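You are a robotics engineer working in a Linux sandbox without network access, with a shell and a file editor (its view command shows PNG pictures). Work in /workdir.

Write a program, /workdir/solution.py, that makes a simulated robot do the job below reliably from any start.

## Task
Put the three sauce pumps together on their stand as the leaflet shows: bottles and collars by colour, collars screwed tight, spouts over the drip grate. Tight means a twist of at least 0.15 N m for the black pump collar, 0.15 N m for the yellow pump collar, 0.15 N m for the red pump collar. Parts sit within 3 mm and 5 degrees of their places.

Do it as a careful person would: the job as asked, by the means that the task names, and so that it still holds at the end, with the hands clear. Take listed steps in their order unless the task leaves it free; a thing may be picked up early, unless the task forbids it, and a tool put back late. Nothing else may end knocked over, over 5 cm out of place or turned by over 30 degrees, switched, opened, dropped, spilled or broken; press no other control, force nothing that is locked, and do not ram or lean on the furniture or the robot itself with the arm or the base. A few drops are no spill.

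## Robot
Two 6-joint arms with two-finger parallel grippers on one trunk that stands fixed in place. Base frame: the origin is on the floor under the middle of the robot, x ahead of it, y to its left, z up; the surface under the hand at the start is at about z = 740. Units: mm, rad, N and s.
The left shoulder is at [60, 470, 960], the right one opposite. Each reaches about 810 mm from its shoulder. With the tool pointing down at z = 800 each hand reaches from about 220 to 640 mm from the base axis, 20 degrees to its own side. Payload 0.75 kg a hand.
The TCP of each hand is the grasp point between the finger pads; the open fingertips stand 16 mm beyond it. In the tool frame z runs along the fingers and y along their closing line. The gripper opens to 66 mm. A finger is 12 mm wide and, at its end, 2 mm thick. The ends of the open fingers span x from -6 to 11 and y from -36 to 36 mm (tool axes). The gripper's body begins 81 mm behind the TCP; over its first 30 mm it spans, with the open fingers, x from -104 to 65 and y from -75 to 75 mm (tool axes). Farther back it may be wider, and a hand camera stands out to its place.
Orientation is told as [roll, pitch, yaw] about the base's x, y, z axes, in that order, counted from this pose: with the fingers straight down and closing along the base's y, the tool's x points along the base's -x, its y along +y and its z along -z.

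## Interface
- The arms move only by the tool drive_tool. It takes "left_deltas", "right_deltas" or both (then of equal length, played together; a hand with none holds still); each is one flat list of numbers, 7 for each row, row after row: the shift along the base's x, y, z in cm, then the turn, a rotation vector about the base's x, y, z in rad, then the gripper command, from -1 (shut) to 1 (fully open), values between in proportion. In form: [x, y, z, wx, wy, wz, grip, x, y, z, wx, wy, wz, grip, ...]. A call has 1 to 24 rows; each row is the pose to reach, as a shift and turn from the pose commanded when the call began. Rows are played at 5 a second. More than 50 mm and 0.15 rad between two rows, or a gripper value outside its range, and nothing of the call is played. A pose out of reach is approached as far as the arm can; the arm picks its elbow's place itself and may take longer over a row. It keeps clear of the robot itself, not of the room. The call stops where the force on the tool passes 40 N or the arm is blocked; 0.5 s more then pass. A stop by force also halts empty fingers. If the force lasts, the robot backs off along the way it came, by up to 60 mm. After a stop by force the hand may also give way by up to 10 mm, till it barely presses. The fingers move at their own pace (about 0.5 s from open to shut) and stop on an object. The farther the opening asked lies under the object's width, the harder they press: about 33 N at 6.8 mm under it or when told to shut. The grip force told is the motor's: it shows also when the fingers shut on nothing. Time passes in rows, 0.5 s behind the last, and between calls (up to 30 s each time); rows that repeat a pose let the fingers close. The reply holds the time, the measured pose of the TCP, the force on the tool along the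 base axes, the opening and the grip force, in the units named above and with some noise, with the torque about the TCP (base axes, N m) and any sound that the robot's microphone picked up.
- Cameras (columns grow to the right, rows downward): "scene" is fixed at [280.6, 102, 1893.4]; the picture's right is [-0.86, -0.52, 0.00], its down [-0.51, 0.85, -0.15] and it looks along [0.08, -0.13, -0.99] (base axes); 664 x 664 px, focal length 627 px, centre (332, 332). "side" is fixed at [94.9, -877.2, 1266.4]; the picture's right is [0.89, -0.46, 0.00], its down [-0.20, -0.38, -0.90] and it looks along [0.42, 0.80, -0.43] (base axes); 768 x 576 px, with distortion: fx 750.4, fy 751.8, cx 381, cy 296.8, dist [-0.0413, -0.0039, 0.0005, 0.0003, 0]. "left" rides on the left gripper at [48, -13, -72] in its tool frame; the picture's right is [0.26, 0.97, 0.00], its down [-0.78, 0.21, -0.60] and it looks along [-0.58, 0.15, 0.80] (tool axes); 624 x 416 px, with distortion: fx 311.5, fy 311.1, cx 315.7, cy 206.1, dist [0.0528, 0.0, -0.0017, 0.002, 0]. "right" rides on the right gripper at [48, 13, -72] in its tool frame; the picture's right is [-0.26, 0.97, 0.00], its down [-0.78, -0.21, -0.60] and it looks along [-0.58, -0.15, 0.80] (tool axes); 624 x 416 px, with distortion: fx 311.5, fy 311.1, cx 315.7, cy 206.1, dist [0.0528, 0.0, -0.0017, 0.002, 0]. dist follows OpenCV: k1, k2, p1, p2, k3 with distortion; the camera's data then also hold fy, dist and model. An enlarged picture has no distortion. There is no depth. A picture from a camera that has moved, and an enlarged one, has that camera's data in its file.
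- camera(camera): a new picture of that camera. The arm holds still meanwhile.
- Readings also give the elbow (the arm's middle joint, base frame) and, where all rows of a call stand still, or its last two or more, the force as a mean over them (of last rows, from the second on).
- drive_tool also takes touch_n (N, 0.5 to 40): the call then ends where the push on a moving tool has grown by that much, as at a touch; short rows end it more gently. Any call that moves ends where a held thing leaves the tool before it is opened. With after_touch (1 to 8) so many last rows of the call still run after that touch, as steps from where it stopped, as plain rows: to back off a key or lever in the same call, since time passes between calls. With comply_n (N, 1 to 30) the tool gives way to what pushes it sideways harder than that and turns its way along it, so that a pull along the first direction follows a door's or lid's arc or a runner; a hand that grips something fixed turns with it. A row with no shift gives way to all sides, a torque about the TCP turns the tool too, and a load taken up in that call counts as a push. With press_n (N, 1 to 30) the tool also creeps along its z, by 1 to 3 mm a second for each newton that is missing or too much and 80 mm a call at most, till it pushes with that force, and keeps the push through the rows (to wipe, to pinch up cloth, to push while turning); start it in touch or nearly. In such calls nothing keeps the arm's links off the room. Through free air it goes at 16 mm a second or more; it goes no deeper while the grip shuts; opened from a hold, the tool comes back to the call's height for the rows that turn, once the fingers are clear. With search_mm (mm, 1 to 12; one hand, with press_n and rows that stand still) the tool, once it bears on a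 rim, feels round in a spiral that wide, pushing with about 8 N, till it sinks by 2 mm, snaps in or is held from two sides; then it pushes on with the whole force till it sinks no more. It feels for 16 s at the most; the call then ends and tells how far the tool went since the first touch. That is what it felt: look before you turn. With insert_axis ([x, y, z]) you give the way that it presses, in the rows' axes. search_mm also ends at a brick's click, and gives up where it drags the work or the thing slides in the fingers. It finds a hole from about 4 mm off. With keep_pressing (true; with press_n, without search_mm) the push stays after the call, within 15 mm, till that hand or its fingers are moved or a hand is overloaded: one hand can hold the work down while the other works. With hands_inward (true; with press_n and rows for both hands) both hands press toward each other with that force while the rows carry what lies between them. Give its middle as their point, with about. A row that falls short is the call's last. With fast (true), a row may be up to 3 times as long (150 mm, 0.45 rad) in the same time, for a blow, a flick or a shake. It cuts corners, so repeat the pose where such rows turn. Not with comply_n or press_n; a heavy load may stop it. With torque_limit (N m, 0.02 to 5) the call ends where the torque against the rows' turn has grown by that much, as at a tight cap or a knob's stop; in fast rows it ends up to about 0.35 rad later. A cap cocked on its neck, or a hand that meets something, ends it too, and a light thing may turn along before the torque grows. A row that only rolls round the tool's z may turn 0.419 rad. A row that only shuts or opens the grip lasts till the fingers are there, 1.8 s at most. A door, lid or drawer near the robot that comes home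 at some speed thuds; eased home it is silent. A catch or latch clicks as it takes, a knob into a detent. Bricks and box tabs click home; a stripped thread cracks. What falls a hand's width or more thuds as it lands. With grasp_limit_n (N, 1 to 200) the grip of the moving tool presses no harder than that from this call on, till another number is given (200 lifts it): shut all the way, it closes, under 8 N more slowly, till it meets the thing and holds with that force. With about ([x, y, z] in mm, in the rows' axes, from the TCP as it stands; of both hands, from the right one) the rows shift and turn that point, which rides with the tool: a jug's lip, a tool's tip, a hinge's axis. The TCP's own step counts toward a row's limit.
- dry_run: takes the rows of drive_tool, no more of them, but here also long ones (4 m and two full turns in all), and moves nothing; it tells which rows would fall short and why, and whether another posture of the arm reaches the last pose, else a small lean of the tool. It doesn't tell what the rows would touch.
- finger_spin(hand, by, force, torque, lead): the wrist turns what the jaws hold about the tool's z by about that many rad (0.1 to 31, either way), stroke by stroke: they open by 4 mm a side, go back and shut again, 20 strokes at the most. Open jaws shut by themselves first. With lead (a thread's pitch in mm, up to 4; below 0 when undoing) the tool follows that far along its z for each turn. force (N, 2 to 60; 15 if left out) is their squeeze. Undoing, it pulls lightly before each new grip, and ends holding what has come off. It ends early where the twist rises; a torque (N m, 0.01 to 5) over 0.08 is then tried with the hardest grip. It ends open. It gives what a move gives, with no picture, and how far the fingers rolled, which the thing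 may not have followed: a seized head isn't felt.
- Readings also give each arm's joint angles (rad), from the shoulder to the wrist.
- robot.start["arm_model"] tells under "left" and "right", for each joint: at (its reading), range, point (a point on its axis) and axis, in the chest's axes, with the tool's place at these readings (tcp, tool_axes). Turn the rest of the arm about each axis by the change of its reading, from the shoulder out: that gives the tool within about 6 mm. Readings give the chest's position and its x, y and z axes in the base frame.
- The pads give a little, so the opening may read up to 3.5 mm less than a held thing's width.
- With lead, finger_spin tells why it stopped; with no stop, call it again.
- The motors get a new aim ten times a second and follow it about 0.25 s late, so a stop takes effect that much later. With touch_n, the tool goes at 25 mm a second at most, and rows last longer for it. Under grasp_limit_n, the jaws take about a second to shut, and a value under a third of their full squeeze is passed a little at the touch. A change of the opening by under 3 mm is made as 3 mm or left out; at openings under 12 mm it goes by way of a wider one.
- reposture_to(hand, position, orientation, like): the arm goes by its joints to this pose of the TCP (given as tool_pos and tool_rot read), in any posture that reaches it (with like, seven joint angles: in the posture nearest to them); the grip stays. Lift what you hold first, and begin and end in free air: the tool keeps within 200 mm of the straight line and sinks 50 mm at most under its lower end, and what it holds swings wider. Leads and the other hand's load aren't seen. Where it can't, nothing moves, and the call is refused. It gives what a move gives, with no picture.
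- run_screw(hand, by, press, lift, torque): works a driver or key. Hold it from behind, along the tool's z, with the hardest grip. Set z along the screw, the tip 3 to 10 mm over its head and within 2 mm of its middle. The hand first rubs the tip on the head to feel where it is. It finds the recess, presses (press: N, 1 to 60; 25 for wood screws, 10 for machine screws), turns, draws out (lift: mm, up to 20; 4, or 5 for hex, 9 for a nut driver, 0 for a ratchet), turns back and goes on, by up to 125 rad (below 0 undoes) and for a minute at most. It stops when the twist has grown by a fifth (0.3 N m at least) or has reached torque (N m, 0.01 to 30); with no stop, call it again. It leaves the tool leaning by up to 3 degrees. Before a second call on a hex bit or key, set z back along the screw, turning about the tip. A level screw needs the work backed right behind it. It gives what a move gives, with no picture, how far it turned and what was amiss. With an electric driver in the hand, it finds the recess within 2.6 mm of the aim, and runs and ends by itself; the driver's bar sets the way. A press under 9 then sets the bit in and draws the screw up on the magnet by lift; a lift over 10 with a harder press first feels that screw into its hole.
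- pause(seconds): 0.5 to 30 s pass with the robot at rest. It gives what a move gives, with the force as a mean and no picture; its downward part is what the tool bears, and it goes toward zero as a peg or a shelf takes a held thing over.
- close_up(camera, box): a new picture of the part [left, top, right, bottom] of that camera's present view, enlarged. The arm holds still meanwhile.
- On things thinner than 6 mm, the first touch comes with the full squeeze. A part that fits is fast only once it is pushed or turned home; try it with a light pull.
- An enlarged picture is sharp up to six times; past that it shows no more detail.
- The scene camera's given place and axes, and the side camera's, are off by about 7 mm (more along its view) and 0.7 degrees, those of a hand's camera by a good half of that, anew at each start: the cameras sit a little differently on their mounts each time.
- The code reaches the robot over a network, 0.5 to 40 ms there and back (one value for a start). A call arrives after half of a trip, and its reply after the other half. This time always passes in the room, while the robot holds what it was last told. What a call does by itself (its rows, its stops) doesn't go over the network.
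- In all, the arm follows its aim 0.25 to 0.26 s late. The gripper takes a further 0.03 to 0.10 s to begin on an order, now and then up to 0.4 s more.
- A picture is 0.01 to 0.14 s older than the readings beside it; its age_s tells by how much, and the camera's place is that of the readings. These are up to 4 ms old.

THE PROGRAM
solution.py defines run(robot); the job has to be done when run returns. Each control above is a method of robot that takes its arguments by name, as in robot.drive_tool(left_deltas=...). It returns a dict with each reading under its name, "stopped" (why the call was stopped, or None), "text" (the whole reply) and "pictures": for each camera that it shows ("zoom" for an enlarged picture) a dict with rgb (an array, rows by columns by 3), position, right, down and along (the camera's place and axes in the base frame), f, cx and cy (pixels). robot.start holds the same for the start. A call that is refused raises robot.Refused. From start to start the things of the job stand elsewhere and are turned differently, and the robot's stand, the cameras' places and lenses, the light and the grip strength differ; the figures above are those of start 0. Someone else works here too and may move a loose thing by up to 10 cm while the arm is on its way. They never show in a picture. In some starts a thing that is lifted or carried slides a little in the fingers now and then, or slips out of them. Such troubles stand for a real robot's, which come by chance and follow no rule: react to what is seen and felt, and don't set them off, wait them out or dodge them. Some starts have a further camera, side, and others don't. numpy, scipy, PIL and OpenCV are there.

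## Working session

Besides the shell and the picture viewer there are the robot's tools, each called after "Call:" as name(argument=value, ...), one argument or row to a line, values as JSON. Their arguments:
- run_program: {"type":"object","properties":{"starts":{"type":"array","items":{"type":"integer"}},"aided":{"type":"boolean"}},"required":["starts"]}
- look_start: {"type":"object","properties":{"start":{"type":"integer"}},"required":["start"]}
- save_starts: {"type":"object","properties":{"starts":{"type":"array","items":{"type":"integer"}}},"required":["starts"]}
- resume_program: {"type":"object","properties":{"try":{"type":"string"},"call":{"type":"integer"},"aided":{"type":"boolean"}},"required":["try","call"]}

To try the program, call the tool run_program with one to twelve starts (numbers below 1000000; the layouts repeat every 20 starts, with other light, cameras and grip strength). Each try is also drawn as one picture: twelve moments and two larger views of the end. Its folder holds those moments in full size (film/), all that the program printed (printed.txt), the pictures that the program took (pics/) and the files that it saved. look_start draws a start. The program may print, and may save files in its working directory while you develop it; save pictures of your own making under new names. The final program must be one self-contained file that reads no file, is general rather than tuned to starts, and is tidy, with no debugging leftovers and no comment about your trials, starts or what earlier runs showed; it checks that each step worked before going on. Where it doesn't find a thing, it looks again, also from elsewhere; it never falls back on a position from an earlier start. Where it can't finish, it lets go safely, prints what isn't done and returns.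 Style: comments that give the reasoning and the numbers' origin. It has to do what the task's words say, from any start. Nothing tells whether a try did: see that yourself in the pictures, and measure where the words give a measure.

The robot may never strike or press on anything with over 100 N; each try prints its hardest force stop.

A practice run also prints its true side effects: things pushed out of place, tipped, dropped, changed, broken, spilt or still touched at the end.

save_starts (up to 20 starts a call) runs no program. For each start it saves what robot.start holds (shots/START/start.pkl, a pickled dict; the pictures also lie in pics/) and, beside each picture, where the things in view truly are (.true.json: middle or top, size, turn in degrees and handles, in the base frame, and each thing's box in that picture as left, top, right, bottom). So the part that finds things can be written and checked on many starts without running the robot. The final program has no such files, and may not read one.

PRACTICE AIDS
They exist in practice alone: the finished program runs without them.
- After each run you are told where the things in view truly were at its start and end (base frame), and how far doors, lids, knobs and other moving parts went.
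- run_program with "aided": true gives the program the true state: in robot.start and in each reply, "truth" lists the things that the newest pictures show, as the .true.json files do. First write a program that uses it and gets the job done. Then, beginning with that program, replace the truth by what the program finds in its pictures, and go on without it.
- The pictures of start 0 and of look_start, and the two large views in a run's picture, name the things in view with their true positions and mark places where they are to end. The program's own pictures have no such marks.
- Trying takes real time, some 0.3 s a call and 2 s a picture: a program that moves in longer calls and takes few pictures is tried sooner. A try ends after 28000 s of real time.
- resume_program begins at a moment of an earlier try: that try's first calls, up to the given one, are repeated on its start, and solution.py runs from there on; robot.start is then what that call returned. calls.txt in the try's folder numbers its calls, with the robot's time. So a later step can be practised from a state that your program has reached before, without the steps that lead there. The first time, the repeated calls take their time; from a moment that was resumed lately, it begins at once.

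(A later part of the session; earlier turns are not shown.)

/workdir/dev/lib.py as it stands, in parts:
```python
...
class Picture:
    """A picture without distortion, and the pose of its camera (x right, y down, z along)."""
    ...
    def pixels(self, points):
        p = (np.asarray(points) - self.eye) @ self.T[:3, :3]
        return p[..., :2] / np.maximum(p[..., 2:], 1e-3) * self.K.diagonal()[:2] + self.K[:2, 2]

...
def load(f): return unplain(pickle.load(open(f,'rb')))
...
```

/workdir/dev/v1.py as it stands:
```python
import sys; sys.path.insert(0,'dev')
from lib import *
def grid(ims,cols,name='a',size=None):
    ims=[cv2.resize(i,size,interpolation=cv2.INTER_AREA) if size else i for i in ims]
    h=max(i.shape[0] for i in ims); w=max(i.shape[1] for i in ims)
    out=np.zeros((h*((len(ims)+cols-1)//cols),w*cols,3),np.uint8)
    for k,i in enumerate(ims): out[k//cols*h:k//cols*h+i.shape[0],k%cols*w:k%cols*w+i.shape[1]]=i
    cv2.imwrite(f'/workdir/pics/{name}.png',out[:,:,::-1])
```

Call:
run_program(
  starts=[0,1,2,3,4,5,6,7,8,9],
  aided=true,
)

```text
start 0: the program ran to its end; ended at 102 s after 81 calls; force stops 0; side effects: none; picture: runs/012_start0/film.png
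truly, at the start (base frame, mm): sauce stand middle [502.0, 7.0, 757.0], turned -91.0 degrees; black sauce bottle middle [572.0, 291.0, 799.0], turned -92.0 degrees; pump barrel middle [642.0, -202.0, 754.0], turned -56.0 degrees; pump spring middle [430.0, -352.0, 759.0], turned -127.0 degrees; pump head middle [379.0, -163.0, 752.0], turned -61.0 degrees; yellow sauce bottle middle [664.0, 252.0, 795.0], turned -102.0 degrees; pump barrel middle [623.0, -329.0, 757.0], turned -71.0 degrees; pump spring middle [280.0, -244.0, 746.0], turned -83.0 degrees; pump head middle [312.0, -326.0, 752.0], turned 69.0 degrees; red sauce bottle middle [599.0, 379.0, 799.0], turned 132.0 degrees; pump barrel middle [612.0, -424.0, 758.0], turned 17.0 degrees; pump spring middle [324.0, -268.0, 759.0], turned -80.0 degrees; pump head middle [448.0, -262.0, 755.0], turned 173.0 degrees; drip gutter middle [429.0, 344.0, 756.0], turned 91.0 degrees; drip grate middle [351.0, 300.0, 758.0], turned -92.0 degrees; black pump collar middle [491.0, 181.0, 760.0], turned -15.0 degrees
truly, at the end (base frame, mm): sauce stand middle [502.0, 7.0, 757.0], turned -91.0 degrees; black sauce bottle middle [572.0, 291.0, 799.0], turned -92.0 degrees; pump barrel middle [642.0, -202.0, 754.0], turned -56.0 degrees; pump spring middle [430.0, -352.0, 759.0], turned -127.0 degrees; pump head middle [379.0, -163.0, 752.0], turned -61.0 degrees; yellow sauce bottle middle [664.0, 252.0, 795.0], turned -102.0 degrees; pump barrel middle [623.0, -329.0, 757.0], turned -71.0 degrees; pump spring middle [280.0, -244.0, 746.0], turned -83.0 degrees; pump head middle [312.0, -326.0, 752.0], turned 69.0 degrees; red sauce bottle middle [599.0, 379.0, 799.0], turned 132.0 degrees; pump barrel middle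 [612.0, -424.0, 758.0], turned 17.0 degrees; pump spring middle [324.0, -268.0, 759.0], turned -80.0 degrees; pump head middle [448.0, -262.0, 755.0], turned 173.0 degrees; drip gutter middle [429.0, 344.0, 756.0], turned 91.0 degrees; drip grate middle [351.0, 300.0, 758.0], turned -92.0 degrees; black pump collar middle [491.0, 181.0, 760.0], turned -15.0 degrees
cal 13 [0.11, 0.24, 0.14, 0.2, 0.09, 0.15, 0.1, 0.13, 0.11, 0.22, 0.17, 0.07, 0.2]

start 1: the program ran to its end; ended at 102 s after 81 calls; force stops 0; side effects: none; picture: runs/012_start1/film.png
truly, at the start (base frame, mm): sauce stand middle [460.0, 23.0, 757.0], turned -9.0 degrees; black sauce bottle middle [591.0, 286.0, 799.0], turned 15.0 degrees; pump barrel middle [618.0, -262.0, 757.0], turned -164.0 degrees; pump spring middle [399.0, -286.0, 759.0], turned 9.0 degrees; pump head middle [337.0, -145.0, 749.0], turned -119.0 degrees; yellow sauce bottle middle [594.0, 181.0, 799.0], turned -147.0 degrees; pump barrel middle [610.0, -159.0, 749.0], turned 73.0 degrees; pump spring middle [456.0, -187.0, 759.0], turned 24.0 degrees; pump head middle [308.0, -239.0, 751.0], turned 42.0 degrees; red sauce bottle middle [638.0, 396.0, 799.0], turned 50.0 degrees; pump barrel middle [542.0, -380.0, 788.0], turned 101.0 degrees; pump spring middle [411.0, -203.0, 759.0], turned -137.0 degrees; pump head middle [429.0, -375.0, 755.0], turned -60.0 degrees; drip gutter middle [426.0, 297.0, 756.0], turned -91.0 degrees; drip grate middle [314.0, 306.0, 756.0], turned 90.0 degrees; black pump collar middle [494.0, 211.0, 760.0], turned -91.0 degrees
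truly, at the end (base frame, mm): sauce stand middle [460.0, 23.0, 757.0], turned -9.0 degrees; black sauce bottle middle [591.0, 286.0, 799.0], turned 15.0 degrees; pump barrel middle [618.0, -262.0, 757.0], turned -164.0 degrees; pump spring middle [399.0, -286.0, 759.0], turned 9.0 degrees; pump head middle [337.0, -145.0, 749.0], turned -119.0 degrees; yellow sauce bottle middle [594.0, 181.0, 799.0], turned -147.0 degrees; pump barrel middle [610.0, -159.0, 749.0], turned 73.0 degrees; pump spring middle [456.0, -187.0, 759.0], turned 24.0 degrees; pump head middle [308.0, -239.0, 751.0], turned 42.0 degrees; red sauce bottle middle [638.0, 396.0, 799.0], turned 50.0 degrees; pump barrel middle [542.0, -380.0, 788.0], turned 101.0 degrees; pump spring middle [411.0, -203.0, 759.0], turned -137.0 degrees; pump head middle [429.0, -375.0, 755.0], turned -60.0 degrees; drip gutter middle [426.0, 297.0, 756.0], turned -91.0 degrees; drip grate middle [314.0, 306.0, 756.0], turned 90.0 degrees; black pump collar middle [494.0, 211.0, 760.0], turned -91.0 degrees
cal 13 [0.1, 0.23, 0.13, 0.16, 0.13, 0.17, 0.07, 0.12, 0.08, 0.14, 0.1, 0.09, 0.12]

start 2: the program ran to its end; ended at 99 s after 81 calls; force stops 0; side effects: none; picture: runs/012_start2/film.png
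truly, at the start (base frame, mm): sauce stand middle [479.0, -11.0, 757.0], turned -103.0 degrees; black sauce bottle middle [772.0, 269.0, 791.0], turned -49.0 degrees; pump barrel middle [649.0, -342.0, 753.0], turned -104.0 degrees; pump spring middle [316.0, -282.0, 759.0], turned -121.0 degrees; pump head middle [385.0, -240.0, 757.0], turned -108.0 degrees; yellow sauce bottle middle [603.0, 197.0, 799.0], turned 119.0 degrees; pump barrel middle [626.0, -229.0, 757.0], turned -109.0 degrees; pump spring middle [276.0, -240.0, 746.0], turned 84.0 degrees; pump head middle [381.0, -395.0, 757.0], turned 67.0 degrees; red sauce bottle middle [546.0, 380.0, 799.0], turned -87.0 degrees; pump barrel middle [637.0, -432.0, 752.0], turned 157.0 degrees; pump spring middle [414.0, -300.0, 759.0], turned 104.0 degrees; pump head middle [456.0, -420.0, 777.0], turned -88.0 degrees; drip gutter middle [395.0, 287.0, 756.0], turned -87.0 degrees; drip grate middle [311.0, 246.0, 758.0], turned 107.0 degrees; black pump collar middle [470.0, 206.0, 760.0], turned -87.0 degrees
truly, at the end (base frame, mm): sauce stand middle [479.0, -11.0, 757.0], turned -103.0 degrees; black sauce bottle middle [772.0, 269.0, 791.0], turned -49.0 degrees; pump barrel middle [649.0, -342.0, 753.0], turned -104.0 degrees; pump spring middle [316.0, -282.0, 759.0], turned -121.0 degrees; pump head middle [385.0, -240.0, 757.0], turned -108.0 degrees; yellow sauce bottle middle [603.0, 197.0, 799.0], turned 119.0 degrees; pump barrel middle [626.0, -229.0, 757.0], turned -109.0 degrees; pump spring middle [276.0, -240.0, 746.0], turned 84.0 degrees; pump head middle [381.0, -395.0, 757.0], turned 67.0 degrees; red sauce bottle middle [546.0, 380.0, 799.0], turned -87.0 degrees; pump barrel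 middle [637.0, -432.0, 752.0], turned 157.0 degrees; pump spring middle [414.0, -300.0, 759.0], turned 104.0 degrees; pump head middle [456.0, -420.0, 777.0], turned -88.0 degrees; drip gutter middle [395.0, 287.0, 756.0], turned -87.0 degrees; drip grate middle [311.0, 246.0, 758.0], turned 107.0 degrees; black pump collar middle [470.0, 206.0, 760.0], turned -87.0 degrees
cal 13 [0.23, 0.2, 0.3, 0.21, 0.22, 0.14, 0.16, 0.12, 0.19, 0.16, 0.16, 0.19, 0.13]

start 3: the program ran to its end; ended at 94 s after 77 calls; force stops 0; side effects: none; picture: runs/012_start3/film.png
truly, at the start (base frame, mm): sauce stand middle [500.0, -10.0, 757.0], turned -90.0 degrees; black sauce bottle middle [662.0, 308.0, 795.0], turned -145.0 degrees; pump barrel middle [542.0, -200.0, 759.0], turned 156.0 degrees; pump spring middle [436.0, -330.0, 759.0], turned 63.0 degrees; pump head middle [493.0, -276.0, 761.0], turned 89.0 degrees; yellow sauce bottle middle [578.0, 189.0, 799.0], turned -82.0 degrees; pump barrel middle [651.0, -234.0, 749.0], turned -162.0 degrees; pump spring middle [394.0, -158.0, 751.0], turned 155.0 degrees; pump head middle [331.0, -99.0, 747.0], turned 140.0 degrees; red sauce bottle middle [564.0, 354.0, 799.0], turned 67.0 degrees; pump barrel middle [662.0, -290.0, 753.0], turned -96.0 degrees; pump spring middle [309.0, -213.0, 759.0], turned 61.0 degrees; pump head middle [429.0, -433.0, 755.0], turned -37.0 degrees; drip gutter middle [415.0, 320.0, 756.0], turned -93.0 degrees; drip grate middle [323.0, 322.0, 758.0], turned 90.0 degrees; black pump collar middle [480.0, 232.0, 760.0], turned -93.0 degrees
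truly, at the end (base frame, mm): sauce stand middle [500.0, -10.0, 757.0], turned -90.0 degrees; black sauce bottle middle [662.0, 308.0, 795.0], turned -145.0 degrees; pump barrel middle [542.0, -200.0, 759.0], turned 156.0 degrees; pump spring middle [436.0, -330.0, 759.0], turned 63.0 degrees; pump head middle [493.0, -276.0, 761.0], turned 89.0 degrees; yellow sauce bottle middle [578.0, 189.0, 799.0], turned -82.0 degrees; pump barrel middle [651.0, -234.0, 749.0], turned -162.0 degrees; pump spring middle [394.0, -158.0, 751.0], turned 155.0 degrees; pump head middle [331.0, -99.0, 747.0], turned 140.0 degrees; red sauce bottle middle [564.0, 354.0, 799.0], turned 67.0 degrees; pump barrel middle [662.0, -290.0, 753.0], turned -96.0 degrees; pump spring middle [309.0, -213.0, 759.0], turned 61.0 degrees; pump head middle [429.0, -433.0, 755.0], turned -37.0 degrees; drip gutter middle [415.0, 320.0, 756.0], turned -93.0 degrees; drip grate middle [323.0, 322.0, 758.0], turned 90.0 degrees; black pump collar middle [480.0, 232.0, 760.0], turned -93.0 degrees
cal 12 [0.23, 0.14, 0.24, 0.21, 0.13, 0.19, 0.11, 0.18, 0.18, 0.18, 0.19, 0.25]

start 4: the program ran to its end; ended at 98 s after 81 calls; force stops 0; side effects: none; picture: runs/012_start4/film.png
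truly, at the start (base frame, mm): sauce stand middle [517.0, 104.0, 757.0], turned -178.0 degrees; black sauce bottle middle [662.0, 380.0, 799.0], turned 143.0 degrees; pump barrel middle [683.0, -149.0, 752.0], turned -27.0 degrees; pump spring middle [480.0, -318.0, 759.0], turned -109.0 degrees; pump head middle [350.0, -52.0, 747.0], turned 24.0 degrees; yellow sauce bottle middle [585.0, 278.0, 799.0], turned -87.0 degrees; pump barrel middle [669.0, -239.0, 757.0], turned -43.0 degrees; pump spring middle [352.0, -231.0, 759.0], turned -168.0 degrees; pump head middle [446.0, -196.0, 755.0], turned 36.0 degrees; red sauce bottle middle [643.0, 477.0, 799.0], turned 149.0 degrees; pump barrel middle [632.0, -341.0, 758.0], turned -13.0 degrees; pump spring middle [459.0, -33.0, 751.0], turned 89.0 degrees; pump head middle [526.0, -330.0, 755.0], turned -40.0 degrees; drip gutter middle [459.0, 405.0, 756.0], turned -97.0 degrees; drip grate middle [392.0, 413.0, 758.0], turned -97.0 degrees; black pump collar middle [504.0, 287.0, 760.0], turned 81.0 degrees
truly, at the end (base frame, mm): sauce stand middle [517.0, 104.0, 757.0], turned -178.0 degrees; black sauce bottle middle [662.0, 380.0, 799.0], turned 143.0 degrees; pump barrel middle [683.0, -149.0, 752.0], turned -27.0 degrees; pump spring middle [480.0, -318.0, 759.0], turned -109.0 degrees; pump head middle [350.0, -52.0, 747.0], turned 24.0 degrees; yellow sauce bottle middle [585.0, 278.0, 799.0], turned -87.0 degrees; pump barrel middle [669.0, -239.0, 757.0], turned -43.0 degrees; pump spring middle [352.0, -231.0, 759.0], turned -168.0 degrees; pump head middle [446.0, -196.0, 755.0], turned 36.0 degrees; red sauce bottle middle [643.0, 477.0, 799.0], turned 149.0 degrees; pump barrel middle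 [632.0, -341.0, 758.0], turned -13.0 degrees; pump spring middle [459.0, -33.0, 751.0], turned 89.0 degrees; pump head middle [526.0, -330.0, 755.0], turned -40.0 degrees; drip gutter middle [459.0, 405.0, 756.0], turned -97.0 degrees; drip grate middle [392.0, 413.0, 758.0], turned -97.0 degrees; black pump collar middle [504.0, 287.0, 760.0], turned 81.0 degrees
cal 13 [0.13, 0.11, 0.08, 0.09, 0.14, 0.08, 0.08, 0.1, 0.09, 0.12, 0.11, 0.08, 0.14]

start 5: the program ran to its end; ended at 92 s after 78 calls; force stops 0; side effects: none; picture: runs/012_start5/film.png
truly, at the start (base frame, mm): sauce stand middle [497.0, -22.0, 757.0], turned -91.0 degrees; black sauce bottle middle [651.0, 333.0, 795.0], turned -136.0 degrees; pump barrel middle [605.0, -419.0, 758.0], turned 22.0 degrees; pump spring middle [336.0, -131.0, 751.0], turned 105.0 degrees; pump head middle [494.0, -397.0, 775.0], turned -168.0 degrees; yellow sauce bottle middle [609.0, 223.0, 799.0], turned 4.0 degrees; pump barrel middle [644.0, -335.0, 749.0], turned -2.0 degrees; pump spring middle [502.0, -185.0, 759.0], turned 91.0 degrees; pump head middle [397.0, -405.0, 757.0], turned -82.0 degrees; red sauce bottle middle [558.0, 398.0, 799.0], turned -89.0 degrees; pump barrel middle [641.0, -255.0, 753.0], turned 103.0 degrees; pump spring middle [444.0, -262.0, 759.0], turned -35.0 degrees; pump head middle [362.0, -183.0, 753.0], turned -116.0 degrees; drip gutter middle [404.0, 311.0, 756.0], turned -89.0 degrees; drip grate middle [337.0, 311.0, 758.0], turned -89.0 degrees; black pump collar middle [478.0, 248.0, 760.0], turned -176.0 degrees
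truly, at the end (base frame, mm): sauce stand middle [497.0, -22.0, 757.0], turned -91.0 degrees; black sauce bottle middle [651.0, 333.0, 795.0], turned -136.0 degrees; pump barrel middle [605.0, -419.0, 758.0], turned 22.0 degrees; pump spring middle [336.0, -131.0, 751.0], turned 105.0 degrees; pump head middle [494.0, -397.0, 775.0], turned -168.0 degrees; yellow sauce bottle middle [609.0, 223.0, 799.0], turned 4.0 degrees; pump barrel middle [644.0, -335.0, 749.0], turned -2.0 degrees; pump spring middle [502.0, -185.0, 759.0], turned 91.0 degrees; pump head middle [397.0, -405.0, 757.0], turned -82.0 degrees; red sauce bottle middle [558.0, 398.0, 799.0], turned -89.0 degrees; pump barrel middle [641.0, -255.0, 753.0], turned 103.0 degrees; pump spring middle [444.0, -262.0, 759.0], turned -35.0 degrees; pump head middle [362.0, -183.0, 753.0], turned -116.0 degrees; drip gutter middle [404.0, 311.0, 756.0], turned -89.0 degrees; drip grate middle [337.0, 311.0, 758.0], turned -89.0 degrees; black pump collar middle [478.0, 248.0, 760.0], turned -176.0 degrees
cal 12 [0.23, 0.13, 0.21, 0.14, 0.17, 0.09, 0.09, 0.1, 0.14, 0.14, 0.12, 0.19]

start 6: the program ran to its end; ended at 94 s after 77 calls; force stops 0; side effects: none; picture: runs/012_start6/film.png
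truly, at the start (base frame, mm): sauce stand middle [476.0, -9.0, 757.0], turned 18.0 degrees; black sauce bottle middle [564.0, 300.0, 799.0], turned -93.0 degrees; pump barrel middle [643.0, -316.0, 755.0], turned 35.0 degrees; pump spring middle [461.0, -159.0, 751.0], turned 125.0 degrees; pump head middle [338.0, -424.0, 753.0], turned -8.0 degrees; yellow sauce bottle middle [613.0, 208.0, 799.0], turned -128.0 degrees; pump barrel middle [607.0, -238.0, 757.0], turned 16.0 degrees; pump spring middle [292.0, -282.0, 751.0], turned -80.0 degrees; pump head middle [455.0, -310.0, 777.0], turned -90.0 degrees; red sauce bottle middle [653.0, 334.0, 795.0], turned -114.0 degrees; pump barrel middle [571.0, -336.0, 782.0], turned 68.0 degrees; pump spring middle [409.0, -351.0, 759.0], turned -50.0 degrees; pump head middle [455.0, -395.0, 777.0], turned -90.0 degrees; drip gutter middle [409.0, 309.0, 756.0], turned -93.0 degrees; drip grate middle [343.0, 313.0, 758.0], turned -93.0 degrees; black pump collar middle [496.0, 202.0, 760.0], turned 85.0 degrees
truly, at the end (base frame, mm): sauce stand middle [476.0, -9.0, 757.0], turned 18.0 degrees; black sauce bottle middle [564.0, 300.0, 799.0], turned -93.0 degrees; pump barrel middle [643.0, -316.0, 755.0], turned 35.0 degrees; pump spring middle [461.0, -159.0, 751.0], turned 125.0 degrees; pump head middle [338.0, -424.0, 753.0], turned -8.0 degrees; yellow sauce bottle middle [613.0, 208.0, 799.0], turned -128.0 degrees; pump barrel middle [607.0, -238.0, 757.0], turned 16.0 degrees; pump spring middle [292.0, -282.0, 751.0], turned -80.0 degrees; pump head middle [455.0, -310.0, 777.0], turned -90.0 degrees; red sauce bottle middle [653.0, 334.0, 795.0], turned -114.0 degrees; pump barrel middle [571.0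, -336.0, 782.0], turned 68.0 degrees; pump spring middle [409.0, -351.0, 759.0], turned -50.0 degrees; pump head middle [455.0, -395.0, 777.0], turned -90.0 degrees; drip gutter middle [409.0, 309.0, 756.0], turned -93.0 degrees; drip grate middle [343.0, 313.0, 758.0], turned -93.0 degrees; black pump collar middle [496.0, 202.0, 760.0], turned 85.0 degrees
cal 12 [0.23, 0.11, 0.24, 0.14, 0.29, 0.11, 0.14, 0.08, 0.3, 0.08, 0.41, 0.09]

start 7: the program ran to its end; ended at 100 s after 82 calls; force stops 0; side effects: none; picture: runs/012_start7/film.png
truly, at the start (base frame, mm): sauce stand middle [453.0, 87.0, 757.0], turned -23.0 degrees; black sauce bottle middle [542.0, 404.0, 799.0], turned 83.0 degrees; pump barrel middle [505.0, -98.0, 756.0], turned -37.0 degrees; pump spring middle [263.0, -48.0, 751.0], turned 119.0 degrees; pump head middle [406.0, -201.0, 755.0], turned 168.0 degrees; yellow sauce bottle middle [539.0, 312.0, 799.0], turned -52.0 degrees; pump barrel middle [506.0, -116.0, 767.0], turned 152.0 degrees; pump spring middle [338.0, -66.0, 751.0], turned 82.0 degrees; pump head middle [303.0, -245.0, 756.0], turned 104.0 degrees; red sauce bottle middle [565.0, 486.0, 799.0], turned -136.0 degrees; pump barrel middle [568.0, -175.0, 757.0], turned -176.0 degrees; pump spring middle [379.0, -105.0, 759.0], turned -14.0 degrees; pump head middle [395.0, -348.0, 752.0], turned -34.0 degrees; drip gutter middle [354.0, 412.0, 756.0], turned -92.0 degrees; drip grate middle [287.0, 414.0, 758.0], turned -92.0 degrees; black pump collar middle [364.0, 265.0, 757.0], turned 80.0 degrees
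truly, at the end (base frame, mm): sauce stand middle [453.0, 87.0, 757.0], turned -23.0 degrees; black sauce bottle middle [542.0, 404.0, 799.0], turned 83.0 degrees; pump barrel middle [505.0, -98.0, 756.0], turned -37.0 degrees; pump spring middle [263.0, -48.0, 751.0], turned 119.0 degrees; pump head middle [406.0, -201.0, 755.0], turned 168.0 degrees; yellow sauce bottle middle [539.0, 312.0, 799.0], turned -52.0 degrees; pump barrel middle [506.0, -116.0, 767.0], turned 152.0 degrees; pump spring middle [338.0, -66.0, 751.0], turned 82.0 degrees; pump head middle [303.0, -245.0, 756.0], turned 104.0 degrees; red sauce bottle middle [565.0, 486.0, 799.0], turned -136.0 degrees; pump barrel middle [568.0, -175.0, 757.0], turned -176.0 degrees; pump spring middle [379.0, -105.0, 759.0], turned -14.0 degrees; pump head middle [395.0, -348.0, 752.0], turned -34.0 degrees; drip gutter middle [354.0, 412.0, 756.0], turned -92.0 degrees; drip grate middle [287.0, 414.0, 758.0], turned -92.0 degrees; black pump collar middle [364.0, 265.0, 757.0], turned 80.0 degrees
cal 13 [0.18, 0.17, 0.16, 0.3, 0.14, 0.15, 0.12, 0.23, 0.16, 0.22, 0.24, 0.17, 0.27]

start 8: the program ran to its end; ended at 95 s after 78 calls; force stops 0; side effects: none; picture: runs/012_start8/film.png
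truly, at the start (base frame, mm): sauce stand middle [516.0, 35.0, 757.0], turned -97.0 degrees; black sauce bottle middle [659.0, 328.0, 799.0], turned -162.0 degrees; pump barrel middle [656.0, -234.0, 757.0], turned -152.0 degrees; pump spring middle [498.0, -140.0, 759.0], turned -84.0 degrees; pump head middle [350.0, -173.0, 753.0], turned 56.0 degrees; yellow sauce bottle middle [646.0, 223.0, 799.0], turned 105.0 degrees; pump barrel middle [683.0, -377.0, 753.0], turned 127.0 degrees; pump spring middle [392.0, -117.0, 751.0], turned -15.0 degrees; pump head middle [436.0, -246.0, 755.0], turned 6.0 degrees; red sauce bottle middle [699.0, 460.0, 796.0], turned 52.0 degrees; pump barrel middle [633.0, -311.0, 757.0], turned 18.0 degrees; pump spring middle [431.0, -190.0, 759.0], turned 68.0 degrees; pump head middle [492.0, -354.0, 777.0], turned -89.0 degrees; drip gutter middle [460.0, 340.0, 756.0], turned -90.0 degrees; drip grate middle [382.0, 282.0, 758.0], turned 86.0 degrees; black pump collar middle [526.0, 221.0, 760.0], turned -94.0 degrees
truly, at the end (base frame, mm): sauce stand middle [516.0, 35.0, 757.0], turned -97.0 degrees; black sauce bottle middle [659.0, 328.0, 799.0], turned -162.0 degrees; pump barrel middle [656.0, -234.0, 757.0], turned -152.0 degrees; pump spring middle [498.0, -140.0, 759.0], turned -84.0 degrees; pump head middle [350.0, -173.0, 753.0], turned 56.0 degrees; yellow sauce bottle middle [646.0, 223.0, 799.0], turned 105.0 degrees; pump barrel middle [683.0, -377.0, 753.0], turned 127.0 degrees; pump spring middle [392.0, -117.0, 751.0], turned -15.0 degrees; pump head middle [436.0, -246.0, 755.0], turned 6.0 degrees; red sauce bottle middle [699.0, 460.0, 796.0], turned 52.0 degrees; pump barrel middle [633.0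, -311.0, 757.0], turned 18.0 degrees; pump spring middle [431.0, -190.0, 759.0], turned 68.0 degrees; pump head middle [492.0, -354.0, 777.0], turned -89.0 degrees; drip gutter middle [460.0, 340.0, 756.0], turned -90.0 degrees; drip grate middle [382.0, 282.0, 758.0], turned 86.0 degrees; black pump collar middle [526.0, 221.0, 760.0], turned -94.0 degrees
cal 12 [0.16, 0.2, 0.2, 0.24, 0.22, 0.14, 0.12, 0.1, 0.31, 0.21, 0.36, 0.15]

start 9: the program ran to its end; ended at 95 s after 78 calls; force stops 0; side effects: none; picture: runs/012_start9/film.png
truly, at the start (base frame, mm): sauce stand middle [500.0, 40.0, 757.0], turned -90.0 degrees; black sauce bottle middle [624.0, 328.0, 799.0], turned -89.0 degrees; pump barrel middle [607.0, -208.0, 757.0], turned -7.0 degrees; pump spring middle [430.0, -107.0, 746.0], turned 179.0 degrees; pump head middle [389.0, -370.0, 750.0], turned -177.0 degrees; yellow sauce bottle middle [624.0, 245.0, 799.0], turned 163.0 degrees; pump barrel middle [614.0, -324.0, 757.0], turned -105.0 degrees; pump spring middle [302.0, -130.0, 759.0], turned 64.0 degrees; pump head middle [375.0, -217.0, 757.0], turned 122.0 degrees; red sauce bottle middle [667.0, 446.0, 795.0], turned -135.0 degrees; pump barrel middle [637.0, -263.0, 753.0], turned -63.0 degrees; pump spring middle [315.0, -181.0, 759.0], turned 87.0 degrees; pump head middle [389.0, -60.0, 747.0], turned -107.0 degrees; drip gutter middle [420.0, 444.0, 756.0], turned 90.0 degrees; drip grate middle [352.0, 345.0, 758.0], turned -90.0 degrees; black pump collar middle [421.0, 256.0, 760.0], turned 92.0 degrees
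truly, at the end (base frame, mm): sauce stand middle [500.0, 40.0, 757.0], turned -90.0 degrees; black sauce bottle middle [624.0, 328.0, 799.0], turned -89.0 degrees; pump barrel middle [607.0, -208.0, 757.0], turned -7.0 degrees; pump spring middle [430.0, -107.0, 746.0], turned 179.0 degrees; pump head middle [389.0, -370.0, 750.0], turned -177.0 degrees; yellow sauce bottle middle [624.0, 245.0, 799.0], turned 163.0 degrees; pump barrel middle [614.0, -324.0, 757.0], turned -105.0 degrees; pump spring middle [302.0, -130.0, 759.0], turned 64.0 degrees; pump head middle [375.0, -217.0, 757.0], turned 122.0 degrees; red sauce bottle middle [667.0, 446.0, 795.0], turned -135.0 degrees; pump barrel middle [637.0, -263.0, 753.0], turned -63.0 degrees; pump spring middle [315.0, -181.0, 759.0], turned 87.0 degrees; pump head middle [389.0, -60.0, 747.0], turned -107.0 degrees; drip gutter middle [420.0, 444.0, 756.0], turned 90.0 degrees; drip grate middle [352.0, 345.0, 758.0], turned -90.0 degrees; black pump collar middle [421.0, 256.0, 760.0], turned 92.0 degrees
cal 12 [0.17, 0.14, 0.12, 0.13, 0.16, 0.08, 0.1, 0.11, 0.09, 0.12, 0.15, 0.15]
```

```bash
cd /workdir
cat >> dev/v1.py <<'E'
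import glob,copy
def data(n):
    d=load(sorted(glob.glob(f'/workdir/runs/01[23]_start{n}/data.pkl'))[-1])
    t=d['tiles']; P=copy.copy(t[0]); P.rgb=np.vstack([np.hstack([t[4*j+i].rgb for i in range(4)]) for j in range(4)]); P.size=np.array(P.rgb.shape[1::-1]); d['mosaic']=P
    return d
E
cat > dev/an10.py <<'E'
from v1 import *
d=data(6); t=d['tiles']
print(d['whole'].K, t[0].K, t[1].K,t[5].K)
P=d['mosaic']; u=P.pixels([480,-290,748]).astype(int)
im=P.rgb[max(u[1]-520,0):u[1]+520,max(u[0]-600,0):u[0]+600]
grid([im],1,'a')
for n in range(10):
    d=data(n); P=d['mosaic']; u=P.pixels([640,50,740]).astype(int); w=P.rgb[u[1]-30:u[1]+30,u[0]-30:u[0]+30].astype(np.float32)
    h=(w-cv2.GaussianBlur(w,(0,0),3)).reshape(-1,3); print(n,w.mean((0,1)),h.std(0),np.corrcoef(h.T)[0,1:],np.corrcoef(h[1:,0],h[:-1,0])[0,1].round(2))
E
python3 dev/an10.py
```

```text
[[575.7   0.  332. ]
 [  0.  575.7 332. ]
 [  0.    0.    1. ]] [[2302.6    0.  1328. ]
 [   0.  2302.6 1328. ]
 [   0.     0.     1. ]] [[2302.6    0.   664. ]
 [   0.  2302.6 1328. ]
 [   0.     0.     1. ]] [[2302.6    0.   664. ]
 [   0.  2302.6  664. ]
 [   0.     0.     1. ]]
0 [216.33 158.38 110.59] [0.94 0.96 0.94] [0.72 0.72] 0.36
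1 [185.27 139.76  97.47] [0.86 0.84 0.84] [0.72 0.7 ] 0.38
2 [204.33 156.81 109.4 ] [1.29 1.28 1.29] [0.76 0.75] 0.32
3 [209.75 160.35 111.84] [1.53 1.53 1.51] [0.79 0.77] 0.37
4 [92.52 50.08 25.33] [10.25  8.01  6.66] [0.97 0.92] 0.74
5 [175.61 139.5  101.49] [1.12 1.11 1.12] [0.73 0.74] 0.37
6 [195.84 150.32 105.52] [0.78 0.75 0.75] [0.69 0.68] 0.38
7 [221.77 170.1  123.02] [1.59 1.52 1.55] [0.79 0.79] 0.39
8 [209.62 166.69 122.96] [2.44 2.46 2.43] [0.78 0.77] 0.36
9 [231.37 178.6  131.4 ] [1.09 1.08 1.07] [0.73 0.73] 0.37
```

View /workdir/pics/a.png

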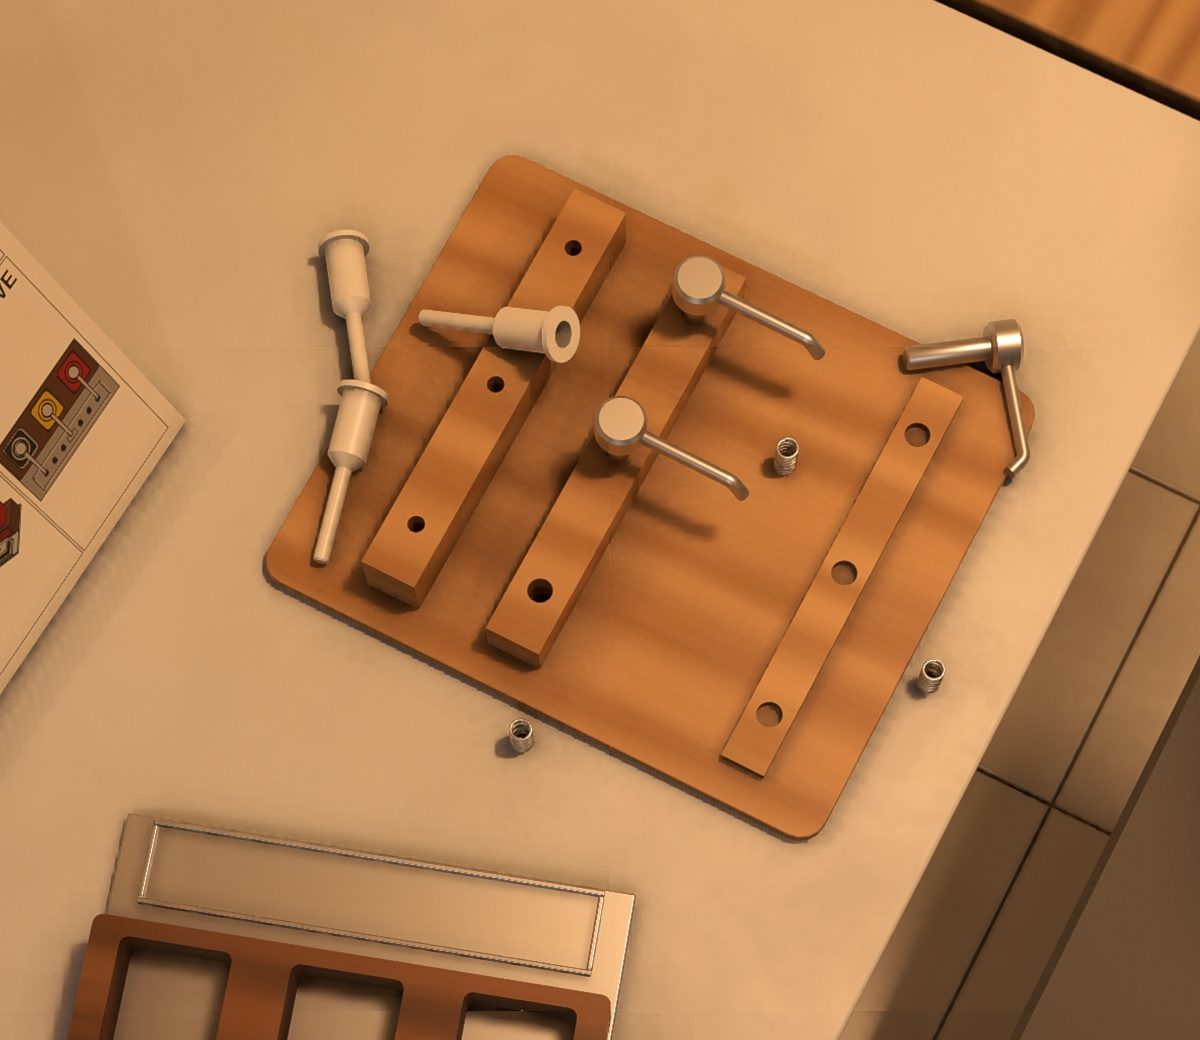

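```bash
cd /workdir; cat > dev/an11.py <<'E'
from v1 import *
d=data(6); P=d['mosaic']; W=d['whole']
a=cv2.resize(P.rgb,(664,664),interpolation=cv2.INTER_AREA)[...,1].astype(np.float32); b=W.rgb[...,1].astype(np.float32)
print(cv2.phaseCorrelate(a,b))
def edges(rgb,sig=1.0,lo=.010,hi=.02):
    L=np.log(cv2.GaussianBlur(rgb.astype(np.float32),(0,0),sig)+25)
    L=L-.8*cv2.GaussianBlur(L,(0,0),3*sig)
    gx=cv2.Sobel(L,-1,1,0,scale=1/8); gy=cv2.Sobel(L,-1,0,1,scale=1/8)
    xx,yy,xy=(gx*gx).mean(2),(gy*gy).mean(2),(gx*gy).mean(2)
    th=.5*np.arctan2(2*xy,xx-yy); m=np.sqrt((xx+yy)/2+np.hypot((xx-yy)/2,xy))
    med=np.median(m); print(med)
    k=100/med
    return cv2.Canny(np.int16(np.clip(m*np.cos(th)*k,-2e4,2e4)),np.int16(np.clip(m*np.sin(th)*k,-2e4,2e4)),250,450,L2gradient=True)
ims=[]
for n in (6,8):
    d=data(n); P=d['mosaic']; u=P.pixels([500,-250,748]).astype(int)
    im=P.rgb[max(u[1]-450,0):u[1]+450,max(u[0]-400,0):u[0]+400]
    ims.append(np.repeat(255-edges(im)[...,None],3,2))
grid(ims,2,'a')
E
python3 dev/an11.py
```

```text
((0.5477514611177412, 0.489915959589041), 0.9169621379250525)
0.0022588018
0.0055116327
```

View /workdir/pics/a.png

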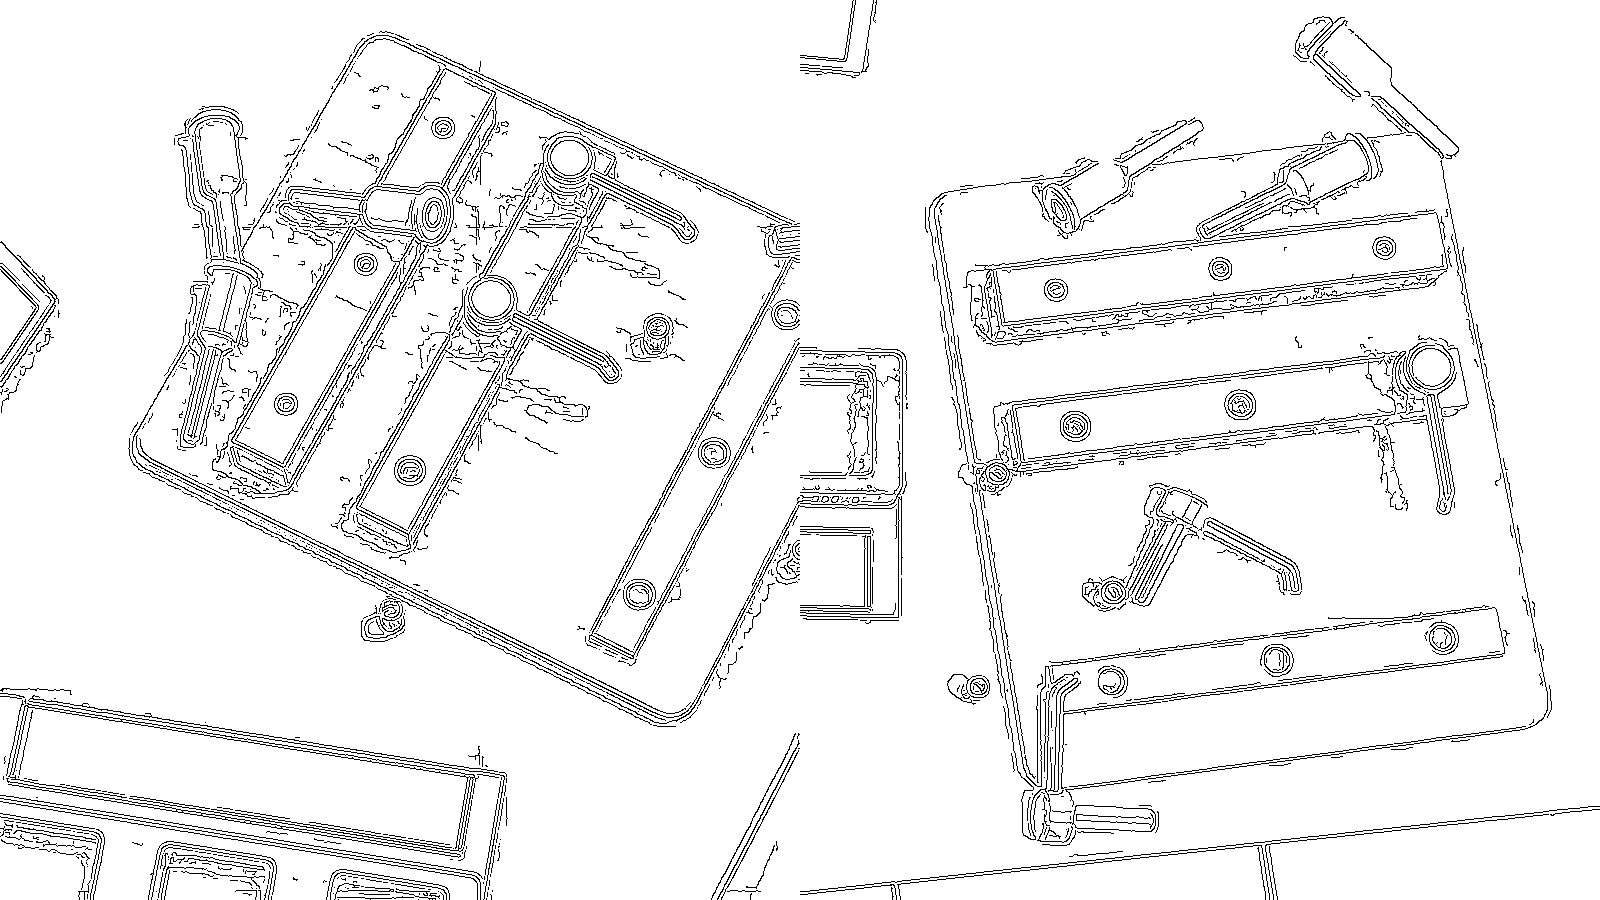

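```bash
cd /workdir; cat > dev/an11.py <<'E'
from v1 import *
d=data(6); P=d['mosaic']; W=d['whole']
a=cv2.resize(P.rgb,(664,664),interpolation=cv2.INTER_AREA)[:640,:640,1].astype(np.float32); b=W.rgb[:640,:640,1].astype(np.float32)
print(cv2.phaseCorrelate(a,b))
# hand cameras: raw picture vs zoom, on the (fixed) fingers
import json
for n in (0,3,6):
  d=data(n)
  for t,Z_,_ in d['out']:
    if Z_.K[0,0]<520:
      f=sorted(glob.glob(f'runs/012_start{n}/pics/000_{Z_.hand}.png'))[0]; sh=json.load(open(f[:-3]+'json')); sh['rgb']=cv2.imread(f)[...,::-1]
      R=Picture(sh,Z_.T); H=Z_.K@np.linalg.inv(R.K)
      w=cv2.warpPerspective(R.rgb,H,tuple(Z_.size),flags=cv2.INTER_CUBIC)
      ms=[]
      for im in (w,Z_.rgb):
          g=cv2.GaussianBlur(im.max(2).astype(np.float32),(0,0),1); ms.append(g)
      # finger tip = topmost dark pixel of the big dark blobs
      out=[]
      for g in ms:
          m=(g<70).astype(np.uint8); out.append(m.sum())
      print(n,Z_.hand,Z_.K[0,0]/R.K[0,0],Z_.K[1,1]/R.K[1,1],Z_.K[:2,2],R.K[:2,2],Z_.size)
      break
def edges(rgb,sig=1.0,lo=.010,hi=.02):
    L=np.log(cv2.GaussianBlur(rgb.astype(np.float32),(0,0),sig)+25)
    gx=cv2.Sobel(L,-1,1,0,scale=1/8); gy=cv2.Sobel(L,-1,0,1,scale=1/8)
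    xx,yy,xy=(gx*gx).mean(2),(gy*gy).mean(2),(gx*gy).mean(2)
    th=.5*np.arctan2(2*xy,xx-yy); m=np.sqrt((xx+yy)/2+np.hypot((xx-yy)/2,xy))
    med=np.median(m); print(med)
    m=np.maximum(m-.7*cv2.GaussianBlur(m,(0,0),2.5),0)
    k=100/(med+.001)
    return cv2.Canny(np.int16(np.clip(m*np.cos(th)*k,-2e4,2e4)),np.int16(np.clip(m*np.sin(th)*k,-2e4,2e4)),130,260,L2gradient=True)
ims=[]
for n in (6,8):
    d=data(n); P=d['mosaic']; u=P.pixels([500,-250,748]).astype(int)
    im=P.rgb[max(u[1]-450,0):u[1]+450,max(u[0]-400,0):u[0]+400]
    ims.append(np.repeat(255-edges(im)[...,None],3,2))
grid(ims,2,'a')
E
python3 dev/an11.py
```

```text
((0.046432395276781335, -0.009635598797842704), 0.908943589180708)
0 left 1.4057784911717495 1.4075859852137576 [313.5 282.8] [315.7 206.1] [624 414]
3 left 1.4199036918138042 1.4217293474766954 [312.1 285.6] [315.7 206.1] [624 414]
6 left 1.4141252006420546 1.415943426550948 [309.1 284.6] [315.7 206.1] [624 414]
0.0034751429
0.006598441
```

View /workdir/pics/a.png

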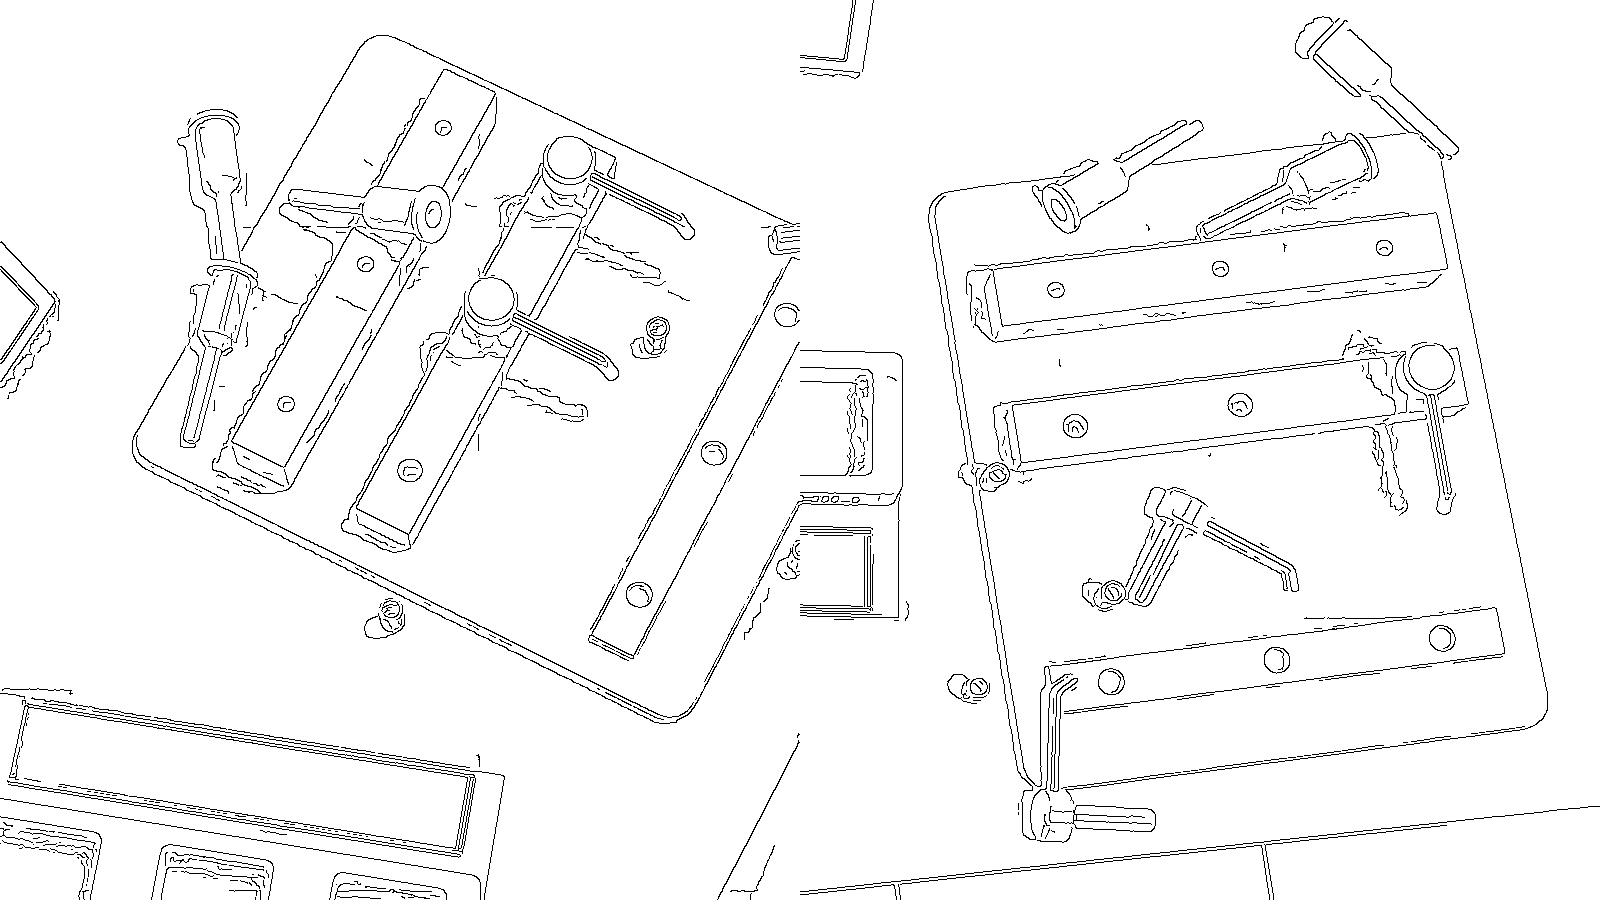

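```bash
cd /workdir; cat > dev/an7.py <<'E'
from v1 import *
d=load('runs/010_start13/data.pkl')
out=d['out']
ims=[out['gutter'][3].rgb,out['gutter'][4].rgb,out['grate'][3].rgb,out['grate'][1].rgb,out['barrel'][3].rgb,out['barrel'][1].rgb]
grid(ims,2,'a',(700,466))
E
python3 dev/an7.py
```

```text
(no output)
```

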